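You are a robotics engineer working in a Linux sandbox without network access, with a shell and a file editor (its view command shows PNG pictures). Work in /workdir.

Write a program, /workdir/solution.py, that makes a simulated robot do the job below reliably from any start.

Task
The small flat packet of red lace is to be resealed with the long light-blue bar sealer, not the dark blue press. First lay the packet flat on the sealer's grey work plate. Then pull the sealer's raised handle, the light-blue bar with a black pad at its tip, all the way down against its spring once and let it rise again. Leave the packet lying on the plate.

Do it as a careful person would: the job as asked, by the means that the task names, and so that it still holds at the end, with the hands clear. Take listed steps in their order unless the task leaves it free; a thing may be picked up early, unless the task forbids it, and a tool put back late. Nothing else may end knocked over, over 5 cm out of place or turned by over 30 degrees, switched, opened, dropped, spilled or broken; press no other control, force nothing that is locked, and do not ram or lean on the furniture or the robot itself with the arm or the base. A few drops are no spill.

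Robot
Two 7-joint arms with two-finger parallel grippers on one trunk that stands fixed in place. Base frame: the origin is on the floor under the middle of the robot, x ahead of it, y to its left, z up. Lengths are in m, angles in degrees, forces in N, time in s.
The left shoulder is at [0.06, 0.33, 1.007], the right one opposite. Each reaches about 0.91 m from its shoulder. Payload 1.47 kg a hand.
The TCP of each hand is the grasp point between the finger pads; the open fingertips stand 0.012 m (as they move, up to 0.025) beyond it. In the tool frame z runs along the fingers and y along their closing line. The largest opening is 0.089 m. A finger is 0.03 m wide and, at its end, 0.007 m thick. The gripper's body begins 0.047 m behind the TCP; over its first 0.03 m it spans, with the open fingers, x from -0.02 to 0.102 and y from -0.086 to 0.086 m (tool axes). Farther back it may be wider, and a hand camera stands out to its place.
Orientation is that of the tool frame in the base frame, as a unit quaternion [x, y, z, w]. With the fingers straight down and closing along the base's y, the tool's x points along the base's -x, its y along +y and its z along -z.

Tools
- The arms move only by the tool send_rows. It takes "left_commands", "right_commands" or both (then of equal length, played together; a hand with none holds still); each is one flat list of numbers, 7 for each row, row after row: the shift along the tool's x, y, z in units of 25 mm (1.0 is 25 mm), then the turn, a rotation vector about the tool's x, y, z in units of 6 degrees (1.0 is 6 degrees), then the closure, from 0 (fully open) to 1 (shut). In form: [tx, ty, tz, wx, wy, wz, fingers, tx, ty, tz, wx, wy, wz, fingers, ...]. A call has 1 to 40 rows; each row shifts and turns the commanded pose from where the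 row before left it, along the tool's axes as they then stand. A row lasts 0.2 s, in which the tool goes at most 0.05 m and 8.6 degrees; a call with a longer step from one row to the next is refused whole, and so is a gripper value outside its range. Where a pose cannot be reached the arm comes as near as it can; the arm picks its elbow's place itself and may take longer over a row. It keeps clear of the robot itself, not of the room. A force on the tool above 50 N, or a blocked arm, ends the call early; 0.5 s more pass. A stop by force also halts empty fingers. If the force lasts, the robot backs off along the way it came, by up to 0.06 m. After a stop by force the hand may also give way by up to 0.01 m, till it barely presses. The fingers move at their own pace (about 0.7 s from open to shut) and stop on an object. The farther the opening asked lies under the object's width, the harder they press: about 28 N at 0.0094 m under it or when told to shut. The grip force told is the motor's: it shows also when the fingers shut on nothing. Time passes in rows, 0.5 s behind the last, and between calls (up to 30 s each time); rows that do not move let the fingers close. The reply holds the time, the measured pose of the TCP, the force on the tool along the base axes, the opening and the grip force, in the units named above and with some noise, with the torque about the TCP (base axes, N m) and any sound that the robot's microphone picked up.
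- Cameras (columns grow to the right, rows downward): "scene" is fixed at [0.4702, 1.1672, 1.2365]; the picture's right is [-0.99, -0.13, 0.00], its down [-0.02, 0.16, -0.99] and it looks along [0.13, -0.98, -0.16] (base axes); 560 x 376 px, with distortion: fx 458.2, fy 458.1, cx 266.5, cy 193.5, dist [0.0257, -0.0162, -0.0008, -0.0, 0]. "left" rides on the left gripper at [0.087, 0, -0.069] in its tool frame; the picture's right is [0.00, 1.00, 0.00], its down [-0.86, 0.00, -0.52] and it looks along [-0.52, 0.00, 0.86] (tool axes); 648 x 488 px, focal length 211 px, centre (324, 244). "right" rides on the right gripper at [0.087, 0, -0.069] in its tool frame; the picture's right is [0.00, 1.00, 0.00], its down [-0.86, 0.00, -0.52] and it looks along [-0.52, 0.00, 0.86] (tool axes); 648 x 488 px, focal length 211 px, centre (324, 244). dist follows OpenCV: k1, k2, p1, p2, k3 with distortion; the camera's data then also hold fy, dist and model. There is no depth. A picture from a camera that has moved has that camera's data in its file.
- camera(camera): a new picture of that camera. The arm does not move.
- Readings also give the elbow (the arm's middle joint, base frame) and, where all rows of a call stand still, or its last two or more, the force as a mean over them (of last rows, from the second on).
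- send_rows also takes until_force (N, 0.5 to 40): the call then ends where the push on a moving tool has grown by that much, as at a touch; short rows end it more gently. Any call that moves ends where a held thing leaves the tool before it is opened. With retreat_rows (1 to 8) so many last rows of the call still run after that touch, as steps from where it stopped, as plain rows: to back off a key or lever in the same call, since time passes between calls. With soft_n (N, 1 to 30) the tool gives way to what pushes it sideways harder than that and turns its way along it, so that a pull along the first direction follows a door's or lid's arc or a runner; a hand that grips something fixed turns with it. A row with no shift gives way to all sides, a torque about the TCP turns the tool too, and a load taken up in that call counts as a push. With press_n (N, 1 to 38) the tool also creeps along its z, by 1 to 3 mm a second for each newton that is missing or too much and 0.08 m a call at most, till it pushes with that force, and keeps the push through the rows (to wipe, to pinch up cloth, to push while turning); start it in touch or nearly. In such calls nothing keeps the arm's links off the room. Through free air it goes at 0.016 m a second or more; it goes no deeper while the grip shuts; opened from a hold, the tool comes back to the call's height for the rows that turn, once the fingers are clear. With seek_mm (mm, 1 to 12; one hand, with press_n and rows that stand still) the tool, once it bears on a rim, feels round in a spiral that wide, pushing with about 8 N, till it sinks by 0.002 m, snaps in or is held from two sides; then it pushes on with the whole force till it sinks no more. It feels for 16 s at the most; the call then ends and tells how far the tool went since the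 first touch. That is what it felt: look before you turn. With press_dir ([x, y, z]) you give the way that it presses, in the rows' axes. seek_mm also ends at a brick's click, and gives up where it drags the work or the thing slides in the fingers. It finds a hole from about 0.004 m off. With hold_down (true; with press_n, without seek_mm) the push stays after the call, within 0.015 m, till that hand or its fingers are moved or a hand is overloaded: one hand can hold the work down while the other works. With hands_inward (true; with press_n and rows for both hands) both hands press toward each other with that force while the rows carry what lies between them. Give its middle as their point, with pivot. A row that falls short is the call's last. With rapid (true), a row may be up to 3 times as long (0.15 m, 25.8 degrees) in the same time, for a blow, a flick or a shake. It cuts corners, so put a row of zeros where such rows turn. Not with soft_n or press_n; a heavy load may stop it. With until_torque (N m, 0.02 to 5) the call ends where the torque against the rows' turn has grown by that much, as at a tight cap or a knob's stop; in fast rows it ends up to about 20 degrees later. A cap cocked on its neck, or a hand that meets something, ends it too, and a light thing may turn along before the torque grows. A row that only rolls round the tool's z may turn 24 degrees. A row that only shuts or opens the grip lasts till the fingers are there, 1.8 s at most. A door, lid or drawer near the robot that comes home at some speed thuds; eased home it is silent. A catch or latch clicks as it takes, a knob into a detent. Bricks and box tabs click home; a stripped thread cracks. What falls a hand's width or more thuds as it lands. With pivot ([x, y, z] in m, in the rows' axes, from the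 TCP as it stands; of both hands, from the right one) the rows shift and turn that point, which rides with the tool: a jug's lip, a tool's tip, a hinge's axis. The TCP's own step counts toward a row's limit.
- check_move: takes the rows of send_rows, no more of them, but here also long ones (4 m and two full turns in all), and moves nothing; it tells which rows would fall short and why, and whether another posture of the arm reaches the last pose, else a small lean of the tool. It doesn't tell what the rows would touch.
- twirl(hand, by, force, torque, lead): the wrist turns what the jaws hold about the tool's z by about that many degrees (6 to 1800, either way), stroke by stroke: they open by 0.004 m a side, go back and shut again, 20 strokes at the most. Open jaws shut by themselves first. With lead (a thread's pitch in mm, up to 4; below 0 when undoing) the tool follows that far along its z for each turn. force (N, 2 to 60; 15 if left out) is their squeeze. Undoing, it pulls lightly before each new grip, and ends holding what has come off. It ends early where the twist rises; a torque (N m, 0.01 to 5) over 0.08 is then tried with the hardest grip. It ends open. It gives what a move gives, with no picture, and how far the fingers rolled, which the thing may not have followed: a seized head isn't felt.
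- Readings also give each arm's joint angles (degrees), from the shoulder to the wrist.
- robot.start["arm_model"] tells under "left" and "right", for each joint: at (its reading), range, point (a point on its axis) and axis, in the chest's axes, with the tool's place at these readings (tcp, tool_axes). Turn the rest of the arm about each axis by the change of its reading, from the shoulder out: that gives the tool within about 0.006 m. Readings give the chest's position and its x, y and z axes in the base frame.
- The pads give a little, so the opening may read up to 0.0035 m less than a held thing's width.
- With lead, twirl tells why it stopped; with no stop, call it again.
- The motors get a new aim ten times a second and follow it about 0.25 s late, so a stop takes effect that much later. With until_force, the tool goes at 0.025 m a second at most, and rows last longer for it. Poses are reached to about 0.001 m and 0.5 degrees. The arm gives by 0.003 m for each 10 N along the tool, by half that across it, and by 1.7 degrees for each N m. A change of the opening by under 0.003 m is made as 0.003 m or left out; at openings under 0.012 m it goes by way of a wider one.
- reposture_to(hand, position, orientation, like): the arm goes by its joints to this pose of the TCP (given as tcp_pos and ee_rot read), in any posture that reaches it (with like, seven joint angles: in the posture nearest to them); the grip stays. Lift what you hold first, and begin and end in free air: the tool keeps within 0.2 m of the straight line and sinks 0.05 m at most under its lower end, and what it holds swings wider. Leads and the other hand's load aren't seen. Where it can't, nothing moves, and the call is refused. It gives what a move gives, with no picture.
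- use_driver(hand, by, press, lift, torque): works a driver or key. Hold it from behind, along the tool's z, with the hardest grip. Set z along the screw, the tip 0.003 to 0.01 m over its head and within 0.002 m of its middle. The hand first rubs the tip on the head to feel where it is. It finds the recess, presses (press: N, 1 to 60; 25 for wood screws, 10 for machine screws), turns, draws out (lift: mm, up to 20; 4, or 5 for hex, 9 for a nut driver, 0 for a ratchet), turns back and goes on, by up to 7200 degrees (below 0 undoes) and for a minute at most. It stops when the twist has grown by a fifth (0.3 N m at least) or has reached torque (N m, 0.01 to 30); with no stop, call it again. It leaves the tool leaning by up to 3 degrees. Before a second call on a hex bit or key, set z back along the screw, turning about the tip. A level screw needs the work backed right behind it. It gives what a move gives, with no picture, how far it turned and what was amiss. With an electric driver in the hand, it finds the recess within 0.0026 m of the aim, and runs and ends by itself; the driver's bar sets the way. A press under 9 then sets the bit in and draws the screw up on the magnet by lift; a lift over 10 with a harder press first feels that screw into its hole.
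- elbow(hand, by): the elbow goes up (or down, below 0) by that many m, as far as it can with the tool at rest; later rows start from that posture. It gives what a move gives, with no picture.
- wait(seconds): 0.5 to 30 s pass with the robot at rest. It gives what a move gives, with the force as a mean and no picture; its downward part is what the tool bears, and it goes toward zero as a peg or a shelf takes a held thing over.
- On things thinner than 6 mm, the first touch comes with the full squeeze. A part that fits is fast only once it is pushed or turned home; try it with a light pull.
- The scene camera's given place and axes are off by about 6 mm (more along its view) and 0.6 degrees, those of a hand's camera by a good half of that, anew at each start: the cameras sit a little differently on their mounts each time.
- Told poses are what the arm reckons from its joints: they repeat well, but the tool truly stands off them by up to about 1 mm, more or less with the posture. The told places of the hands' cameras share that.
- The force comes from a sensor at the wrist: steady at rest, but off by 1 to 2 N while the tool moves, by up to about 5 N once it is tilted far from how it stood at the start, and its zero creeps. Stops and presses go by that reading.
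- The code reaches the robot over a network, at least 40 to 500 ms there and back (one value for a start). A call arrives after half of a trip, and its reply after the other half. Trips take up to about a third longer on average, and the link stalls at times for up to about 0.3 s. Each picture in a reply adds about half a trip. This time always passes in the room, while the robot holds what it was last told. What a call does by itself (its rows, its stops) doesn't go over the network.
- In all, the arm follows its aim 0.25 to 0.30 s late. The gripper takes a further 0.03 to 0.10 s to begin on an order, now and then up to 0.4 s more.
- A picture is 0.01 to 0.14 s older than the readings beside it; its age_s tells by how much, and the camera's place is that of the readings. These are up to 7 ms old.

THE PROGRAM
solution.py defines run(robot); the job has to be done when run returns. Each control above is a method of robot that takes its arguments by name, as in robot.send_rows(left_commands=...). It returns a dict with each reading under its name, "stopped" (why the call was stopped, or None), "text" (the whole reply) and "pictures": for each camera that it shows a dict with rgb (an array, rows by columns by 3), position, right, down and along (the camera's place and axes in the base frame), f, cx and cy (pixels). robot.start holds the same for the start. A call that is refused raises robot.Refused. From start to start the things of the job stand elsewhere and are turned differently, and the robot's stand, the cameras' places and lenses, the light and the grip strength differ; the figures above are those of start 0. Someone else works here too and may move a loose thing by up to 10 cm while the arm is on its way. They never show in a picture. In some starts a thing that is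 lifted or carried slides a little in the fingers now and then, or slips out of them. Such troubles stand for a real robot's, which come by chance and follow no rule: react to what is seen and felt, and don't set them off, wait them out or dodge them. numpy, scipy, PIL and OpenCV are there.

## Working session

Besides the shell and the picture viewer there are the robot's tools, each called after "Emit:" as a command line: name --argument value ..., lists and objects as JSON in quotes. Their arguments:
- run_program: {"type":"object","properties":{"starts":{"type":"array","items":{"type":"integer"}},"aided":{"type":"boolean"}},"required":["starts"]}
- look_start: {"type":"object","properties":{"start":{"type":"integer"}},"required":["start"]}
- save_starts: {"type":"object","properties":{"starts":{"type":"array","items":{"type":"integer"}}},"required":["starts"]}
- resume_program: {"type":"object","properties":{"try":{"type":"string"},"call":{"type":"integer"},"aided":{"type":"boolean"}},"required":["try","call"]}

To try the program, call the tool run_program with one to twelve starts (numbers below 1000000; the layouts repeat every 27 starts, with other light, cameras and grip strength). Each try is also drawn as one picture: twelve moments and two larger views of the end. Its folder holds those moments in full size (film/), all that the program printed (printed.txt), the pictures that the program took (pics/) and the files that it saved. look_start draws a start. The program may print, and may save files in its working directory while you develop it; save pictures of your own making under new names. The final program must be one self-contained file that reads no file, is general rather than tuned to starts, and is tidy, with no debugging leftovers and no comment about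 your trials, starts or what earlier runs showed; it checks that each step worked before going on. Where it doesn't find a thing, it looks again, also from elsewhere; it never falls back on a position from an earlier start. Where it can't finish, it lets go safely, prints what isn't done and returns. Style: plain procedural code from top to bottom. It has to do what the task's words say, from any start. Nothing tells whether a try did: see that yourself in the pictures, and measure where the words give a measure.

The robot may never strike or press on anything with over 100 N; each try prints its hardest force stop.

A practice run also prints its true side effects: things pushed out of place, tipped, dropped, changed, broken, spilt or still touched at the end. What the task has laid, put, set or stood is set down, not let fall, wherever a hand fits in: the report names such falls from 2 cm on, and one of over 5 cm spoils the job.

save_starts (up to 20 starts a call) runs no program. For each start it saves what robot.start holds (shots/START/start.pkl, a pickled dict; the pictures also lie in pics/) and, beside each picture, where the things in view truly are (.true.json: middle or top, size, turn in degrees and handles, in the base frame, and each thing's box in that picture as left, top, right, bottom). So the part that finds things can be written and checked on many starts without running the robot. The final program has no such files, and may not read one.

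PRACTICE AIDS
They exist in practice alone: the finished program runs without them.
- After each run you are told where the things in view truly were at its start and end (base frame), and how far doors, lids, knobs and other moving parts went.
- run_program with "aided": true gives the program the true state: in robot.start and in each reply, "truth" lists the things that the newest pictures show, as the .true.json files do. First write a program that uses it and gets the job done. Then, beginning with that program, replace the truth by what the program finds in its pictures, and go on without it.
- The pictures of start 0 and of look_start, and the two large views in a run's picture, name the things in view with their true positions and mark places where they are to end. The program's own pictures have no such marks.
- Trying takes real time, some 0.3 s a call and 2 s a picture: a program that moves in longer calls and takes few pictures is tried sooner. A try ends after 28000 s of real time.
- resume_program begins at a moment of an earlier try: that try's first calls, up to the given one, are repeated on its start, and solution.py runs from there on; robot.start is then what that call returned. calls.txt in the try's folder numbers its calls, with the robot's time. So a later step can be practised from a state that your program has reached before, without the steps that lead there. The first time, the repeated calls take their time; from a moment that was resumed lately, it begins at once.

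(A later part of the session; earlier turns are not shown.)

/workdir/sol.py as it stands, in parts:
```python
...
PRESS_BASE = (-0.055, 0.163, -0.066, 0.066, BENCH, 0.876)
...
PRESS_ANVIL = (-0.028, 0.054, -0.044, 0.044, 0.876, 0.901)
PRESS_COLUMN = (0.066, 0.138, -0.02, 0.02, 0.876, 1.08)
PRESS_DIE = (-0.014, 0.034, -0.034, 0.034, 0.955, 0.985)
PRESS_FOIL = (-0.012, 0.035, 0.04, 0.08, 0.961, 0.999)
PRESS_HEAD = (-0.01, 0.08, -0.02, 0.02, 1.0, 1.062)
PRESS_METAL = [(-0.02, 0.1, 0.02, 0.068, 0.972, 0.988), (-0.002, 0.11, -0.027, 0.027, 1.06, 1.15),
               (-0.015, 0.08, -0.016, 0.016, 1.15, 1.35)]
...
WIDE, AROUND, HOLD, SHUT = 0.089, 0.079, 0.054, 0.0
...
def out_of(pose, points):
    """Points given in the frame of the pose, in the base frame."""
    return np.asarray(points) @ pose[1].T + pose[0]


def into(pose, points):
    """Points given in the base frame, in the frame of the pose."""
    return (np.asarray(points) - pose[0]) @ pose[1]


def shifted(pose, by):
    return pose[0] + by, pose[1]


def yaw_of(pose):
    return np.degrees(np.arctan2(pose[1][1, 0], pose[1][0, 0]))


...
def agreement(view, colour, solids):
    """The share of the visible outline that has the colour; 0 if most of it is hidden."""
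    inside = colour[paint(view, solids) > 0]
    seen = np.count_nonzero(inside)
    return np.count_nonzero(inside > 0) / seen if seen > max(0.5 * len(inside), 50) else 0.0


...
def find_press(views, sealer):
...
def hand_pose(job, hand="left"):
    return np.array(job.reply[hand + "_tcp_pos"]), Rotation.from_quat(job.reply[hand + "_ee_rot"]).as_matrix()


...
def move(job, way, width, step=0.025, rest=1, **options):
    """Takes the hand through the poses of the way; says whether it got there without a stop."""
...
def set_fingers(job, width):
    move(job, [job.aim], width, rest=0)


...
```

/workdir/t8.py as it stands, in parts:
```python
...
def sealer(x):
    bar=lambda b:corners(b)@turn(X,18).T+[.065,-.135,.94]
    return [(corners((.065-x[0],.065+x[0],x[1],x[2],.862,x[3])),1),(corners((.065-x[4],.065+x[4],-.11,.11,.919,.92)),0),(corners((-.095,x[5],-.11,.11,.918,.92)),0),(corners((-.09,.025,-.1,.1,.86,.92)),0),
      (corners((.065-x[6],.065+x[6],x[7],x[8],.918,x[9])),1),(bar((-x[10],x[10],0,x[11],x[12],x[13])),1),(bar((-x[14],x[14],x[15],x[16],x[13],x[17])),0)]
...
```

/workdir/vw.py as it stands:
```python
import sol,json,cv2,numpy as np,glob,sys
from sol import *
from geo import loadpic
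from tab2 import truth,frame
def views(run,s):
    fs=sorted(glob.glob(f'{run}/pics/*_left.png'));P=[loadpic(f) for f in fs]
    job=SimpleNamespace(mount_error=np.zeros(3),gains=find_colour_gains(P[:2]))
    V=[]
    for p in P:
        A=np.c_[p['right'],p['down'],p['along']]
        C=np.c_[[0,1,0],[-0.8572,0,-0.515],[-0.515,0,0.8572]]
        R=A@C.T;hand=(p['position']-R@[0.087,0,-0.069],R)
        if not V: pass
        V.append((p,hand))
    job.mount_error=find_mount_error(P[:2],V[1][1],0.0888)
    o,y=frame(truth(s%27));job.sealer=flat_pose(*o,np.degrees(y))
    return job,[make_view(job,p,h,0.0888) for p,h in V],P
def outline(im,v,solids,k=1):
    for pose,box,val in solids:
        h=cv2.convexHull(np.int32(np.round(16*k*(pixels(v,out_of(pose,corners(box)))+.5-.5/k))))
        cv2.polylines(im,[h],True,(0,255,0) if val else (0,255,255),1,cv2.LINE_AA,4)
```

View /workdir/view/a.png

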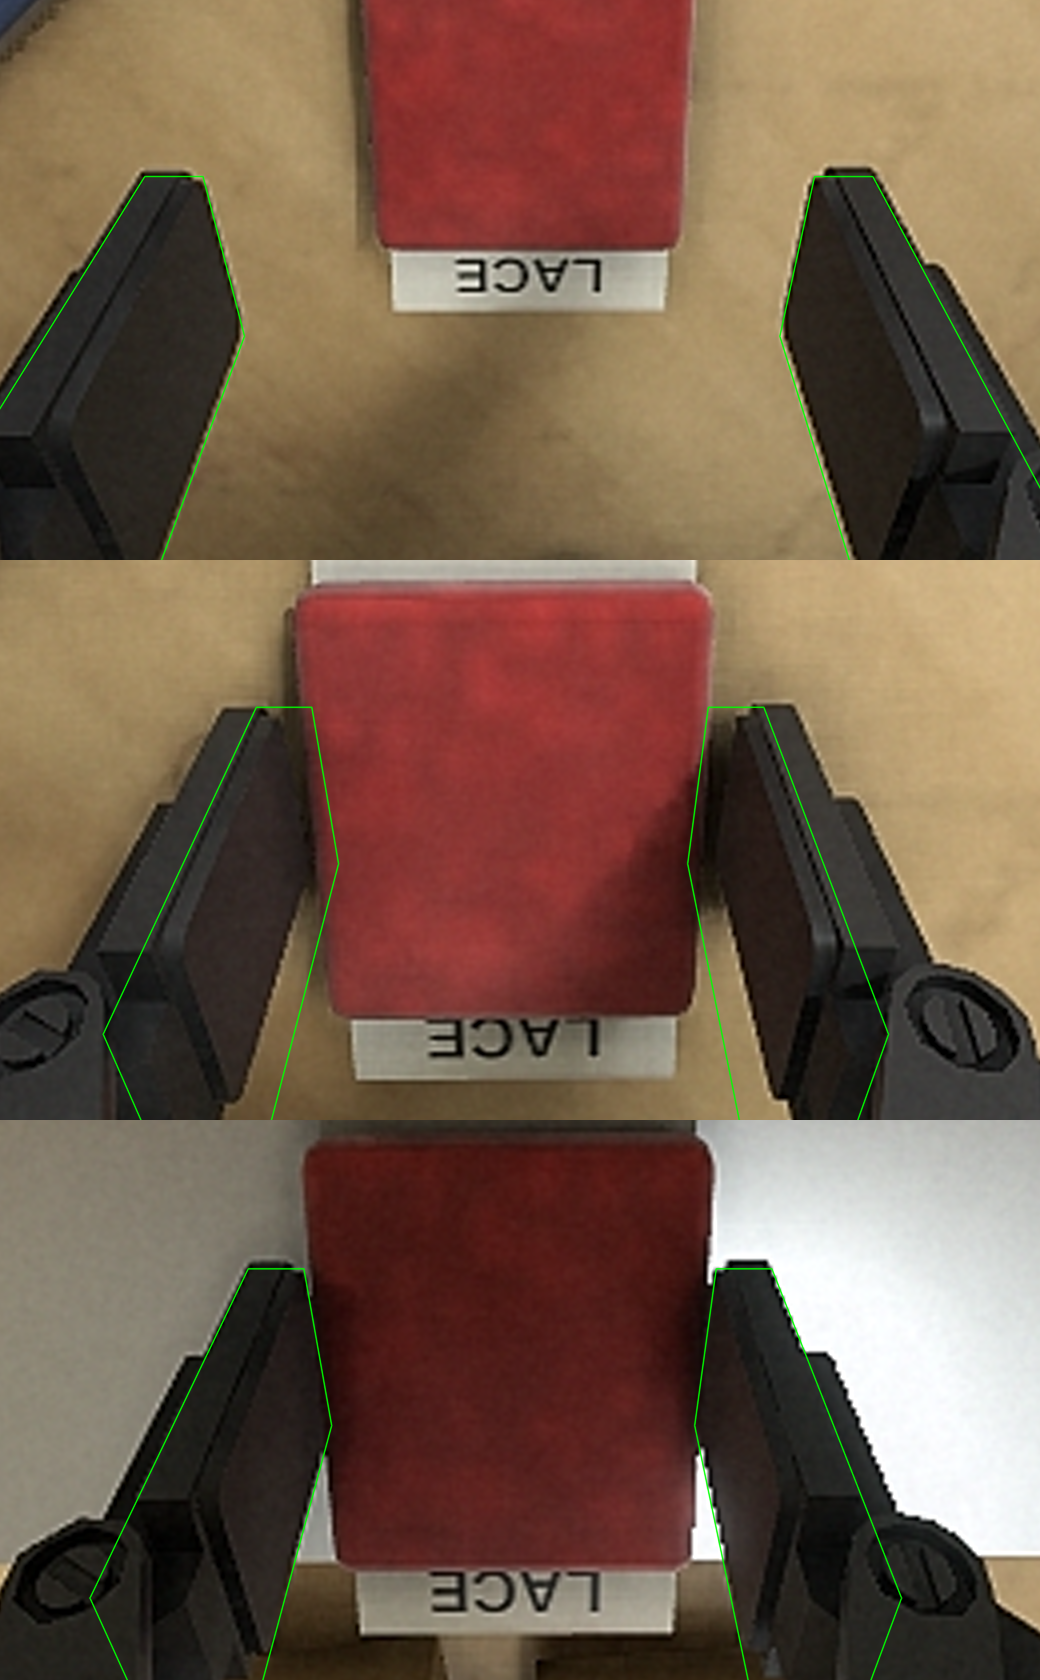

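```bash
cd /workdir && cat sol.py > solution.py && cat >> solution.py <<'EOF'

def run(robot):
    job = SimpleNamespace(robot=robot, reply=robot.start, aim=None, width=AROUND)
    job.aim=hand_pose(job)
    def pr(n):
        r=job.reply;print(n,r['t'],r['left_tcp_pos'],r['left_ft_force'],r['left_width'],r['left_gripper_force'],r['stopped'])
    pr('start')
    set_fingers(job,HOLD);pr('grip');print(job.reply['text'])
    for i in range(4):
        robot.camera(camera='left')
        job.reply=robot.wait(seconds=0.5);pr('wait')
    for i in range(4):
        move(job,[shifted(job.aim,Z*0.003)],HOLD,rest=0);pr('up')
    robot.camera(camera='left')
EOF
```

```text
(no output)
```

Emit:
resume_program --try "runs/013_start1" --call 25 --aided true

```text
start 1: the program ran to its end; ended at 72 s after 14 calls; force stops 0; side effects: lace pack is still touched; picture: runs/014_start1/film.png
truly, at the start (base frame, m): lace pack middle [0.537, 0.276, 0.865], turned -35.0 degrees; sealer jaw top [0.489, 0.549, 0.92], turned -89.0 degrees; impulse sealer bar middle [0.554, 0.569, 0.99], turned to -0.0 degrees (shut 0.0, open 18.0); hot foil press lever middle [0.537, 0.135, 1.234], turned to -0.0 degrees (shut 0.0, open 62.0); hot foil press ram middle [0.51, 0.134, 1.0], slid to -0.0 (shut -0.002, open 0.058); leather tag middle [0.326, 0.09, 0.862], turned -79.0 degrees; hot foil press power switch middle [0.553, 0.028, 0.937], slid to 0.0 (shut 0.0, open 0.016); leather tag middle [0.324, 0.18, 0.862], turned -84.0 degrees; taped kraft box middle [0.276, 0.488, 0.875], turned -85.0 degrees; embossing folder middle [0.378, -0.229, 0.909], turned to -0.0 degrees (shut 0.0, open 80.0); embossing roller sliding bed middle [0.385, -0.229, 0.897],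 slid to 0.0 (shut 0.0, open 0.285); embossing roller roller middle [0.524, -0.225, 0.936], turned to 0.0 degrees (shut 0.0, open 360.0); impulse sealer timer dial middle [0.508, 0.399, 0.9], turned to 0.0 degrees (shut 0.0, open 120.0); taped kraft box middle [0.273, 0.613, 0.875], turned -81.0 degrees
truly, at the end (base frame, m): lace pack middle [0.451, 0.279, 0.877], turned -39.0 degrees; sealer jaw top [0.489, 0.549, 0.92], turned -89.0 degrees; impulse sealer bar middle [0.554, 0.569, 0.99], turned to -0.0 degrees (shut 0.0, open 18.0); impulse sealer timer dial middle [0.508, 0.399, 0.9], turned to 0.0 degrees (shut 0.0, open 120.0); leather tag middle [0.324, 0.18, 0.862], turned -84.0 degrees; hot foil press ram middle [0.51, 0.134, 1.0], slid to -0.0 (shut -0.002, open 0.058); leather tag middle [0.326, 0.09, 0.862], turned -79.0 degrees; impulse sealer middle [0.495, 0.534, 0.912], turned -89.0 degrees; taped kraft box middle [0.276, 0.488, 0.875], turned -85.0 degrees; hot foil press power switch middle [0.553, 0.028, 0.937], slid to 0.0 (shut 0.0, open 0.016); embossing roller crank middle [0.529, -0.385, 1.003], turned to 0.0 degrees (shut 0.0, open 360.0); embossing folder middle [0.378, -0.229, 0.909], turned to -0.0 degrees (shut 0.0, open 80.0); embossing roller sliding bed middle [0.385, -0.229, 0.897], slid to 0.0 (shut 0.0, open 0.285); impulse sealer cord middle [0.71, 0.513, 0.882]; embossing roller roller middle [0.524, -0.225, 0.936], turned to 0.0 degrees (shut 0.0, open 360.0); hot foil press lever middle [0.537, 0.135, 1.234], turned to -0.0 degrees (shut 0.0, open 62.0)
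truly, parts that move: impulse sealer bar turns from 0 (shut) to 18 (open) degrees: -0 at the start, -0 to -0 on the way, -0 at the end; hot foil press lever turns from 0 (shut) to 62 (open) degrees: -0 at the start, -0 to -0 on the way, -0 at the end; hot foil press ram slides from -2 (shut) to 58 (open) mm: -0 at the start, -0 to -0 on the way, -0 at the end; hot foil press power switch slides from 0 (shut) to 16 (open) mm: 0 at the start, 0 to 0 on the way, 0 at the end; embossing folder turns from 0 (shut) to 80 (open) degrees: -0 at the start, -0 to -0 on the way, -0 at the end; embossing roller sliding bed slides from 0 (shut) to 285 (open) mm: 0 at the start, 0 to 0 on the way, 0 at the end; embossing roller roller turns from 0 (shut) to 360 (open) degrees: 0 at the start, 0 to 0 on the way, 0 at the end; impulse sealer timer dial turns from 0 (shut) to 120 (open) degrees: 0 at the start, 0 to 0 on the way, 0 at the end
start 57.3 [0.4526, 0.2816, 0.8847] [-0.3, 0.5, 0.2] 0.0788 0.1 None
grip 58.9 [0.453, 0.2812, 0.8867] [-0.9, 0.6, 5.0] 0.0536 20.5 None
t: 58.9
left_tcp_pos: [0.453, 0.2812, 0.8867]
left_ee_rot: [-0.425, 0.896, -0.056, -0.117]
left_ft_force: [-0.9, 0.6, 5.0]
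left_mean force: [-0.13, 0.26, 2.1]
left_wrist_torque: [0.06, 0.03, -0.04]
left_width: 0.0536
left_gripper_force: 20.5
left_joint angles: [88.6, -16.8, -84.7, 131.5, -5.1, 58.6, -120.8]
left_elbow: [0.1099, 0.411, 1.289]
right_tcp_pos: [0.3001, -0.3001, 1.2193]
right_ee_rot: [0.0, 1.0, 0.0, 0.0]
right_ft_force: [0.1, -0.6, 0.1]
right_mean force: [0.13, -0.57, 0.2]
right_wrist_torque: [0.09, 0.03, 0.0]
right_width: 0.0888
right_gripper_force: 0.0
right_joint angles: [40.2, -38.6, -15.9, 105.2, -10.6, 111.9, -156.4]
right_elbow: [-0.0399, -0.434, 1.2681]
left joints allow a turn about the tool's z of: [90.0, -310.0]
chest position: [-0.0002, -0.0001, 1.007]
chest axes: [[1.0, 0.0, 0.0001], [0.0, 1.0, 0.0], [-0.0001, 0.0, 1.0]]
wait 60.8 [0.453, 0.2813, 0.8851] [0.7, 0.1, 0.6] 0.0556 1.7 None
wait 62.8 [0.4529, 0.2813, 0.885] [-0.3, 0.5, 0.3] 0.0556 5.4 None
wait 64.7 [0.4529, 0.2813, 0.885] [-0.1, 0.5, 0.2] 0.0556 5.2 None
wait 66.7 [0.4529, 0.2813, 0.885] [0.0, 0.6, 0.1] 0.0556 5.4 None
up 67.9 [0.4525, 0.2807, 0.888] [0.3, 0.2, -0.3] 0.0552 5.4 None
up 69.0 [0.4527, 0.2808, 0.8912] [-0.3, 0.3, -0.4] 0.0556 5.3 None
up 70.1 [0.4526, 0.2805, 0.8939] [-0.2, 0.4, -0.3] 0.0556 5.4 None
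up 71.3 [0.4528, 0.2808, 0.8969] [0.0, 0.2, -0.3] 0.0556 5.4 None
```

```bash
cd /workdir && cat > t12.py <<'EOF'
from vw import *
import re
def alt(pose):
    return [(pose, PRESS_BASE, 1)]+[(pose,b,0) for b in (PRESS_ANVIL,PRESS_COLUMN,PRESS_DIE,PRESS_FOIL,PRESS_HEAD,*PRESS_METAL[:1])]
full=sol.press_solids
for run in sorted(glob.glob('runs/01[23]_*')):
    s=int(run.split('start')[1]);job,V,P=views(run,s)
    out=[]
    for f in (full,alt):
        sol.press_solids=f
        for vs in ([V[0],V[2]],[V[2]]):
            r=find_press(vs,job.sealer)
            out.append(r and (np.round((into(job.sealer,r[0])[:2]+[0,.415])*1000).tolist(),round(yaw_of(r)-yaw_of(job.sealer),1),round(agreement(V[2],V[2].navy,f(r)),2)))
    print(s,out)
job,V,P=views('runs/013_start21',21)
press=(out_of(job.sealer,[0,-.415,0]),job.sealer[1]);ims=[]
for i in (2,3,4,6):
    k=1.5;im=cv2.resize(P[i]['rgb'][:,:,::-1],None,fx=k,fy=k,interpolation=cv2.INTER_CUBIC);outline(im,V[i],full(press)+[(press,b,0) for b in PRESS_METAL],k);ims.append(im[:600,330:])
cv2.imwrite('view/a.png',np.vstack([np.hstack(ims[:2]),np.hstack(ims[2:])]))
EOF
python3 t12.py
```

```text
22 [([-1.0, 2.0], np.float64(-1.2), np.float64(0.6)), ([-1.0, 3.0], np.float64(-2.0), np.float64(0.61)), ([0.0, 0.0], np.float64(-1.2), np.float64(0.92)), ([0.0, -1.0], np.float64(0.2), np.float64(0.91))]
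0 [([-1.0, -1.0], np.float64(-2.0), np.float64(0.59)), ([-3.0, -1.0], np.float64(-1.0), np.float64(0.59)), ([-1.0, -3.0], np.float64(-1.2), np.float64(0.91)), ([-2.0, -3.0], np.float64(-1.2), np.float64(0.91))]
1 [([-0.0, 1.0], np.float64(-1.5), np.float64(0.65)), ([-1.0, 1.0], np.float64(-1.2), np.float64(0.65)), ([1.0, -1.0], np.float64(-0.3), np.float64(0.95)), ([0.0, -1.0], np.float64(0.0), np.float64(0.94))]
12 [([-1.0, -1.0], np.float64(-2.3), np.float64(0.65)), ([-1.0, -1.0], np.float64(-1.7), np.float64(0.65)), ([-1.0, -3.0], np.float64(-1.0), np.float64(0.92)), ([-0.0, -3.0], np.float64(-0.7), np.float64(0.92))]
14 [([4.0, -3.0], np.float64(-1.0), np.float64(0.61)), ([4.0, -4.0], np.float64(0.0), np.float64(0.61)), ([4.0, -5.0], np.float64(-0.5), np.float64(0.95)), ([4.0, -5.0], np.float64(-0.5), np.float64(0.95))]
21 [([-2.0, 0.0], np.float64(-1.8), np.float64(0.62)), ([-4.0, 1.0], np.float64(-1.2), np.float64(0.63)), ([-3.0, -1.0], np.float64(-0.5), np.float64(0.9)), ([-3.0, -1.0], np.float64(-0.5), np.float64(0.9))]
6 [([-1.0, -1.0], np.float64(-1.0), np.float64(0.58)), ([-1.0, 1.0], np.float64(-1.0), np.float64(0.58)), ([-1.0, -2.0], np.float64(-0.7), np.float64(0.93)), ([-1.0, -2.0], np.float64(-0.7), np.float64(0.93))]
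```

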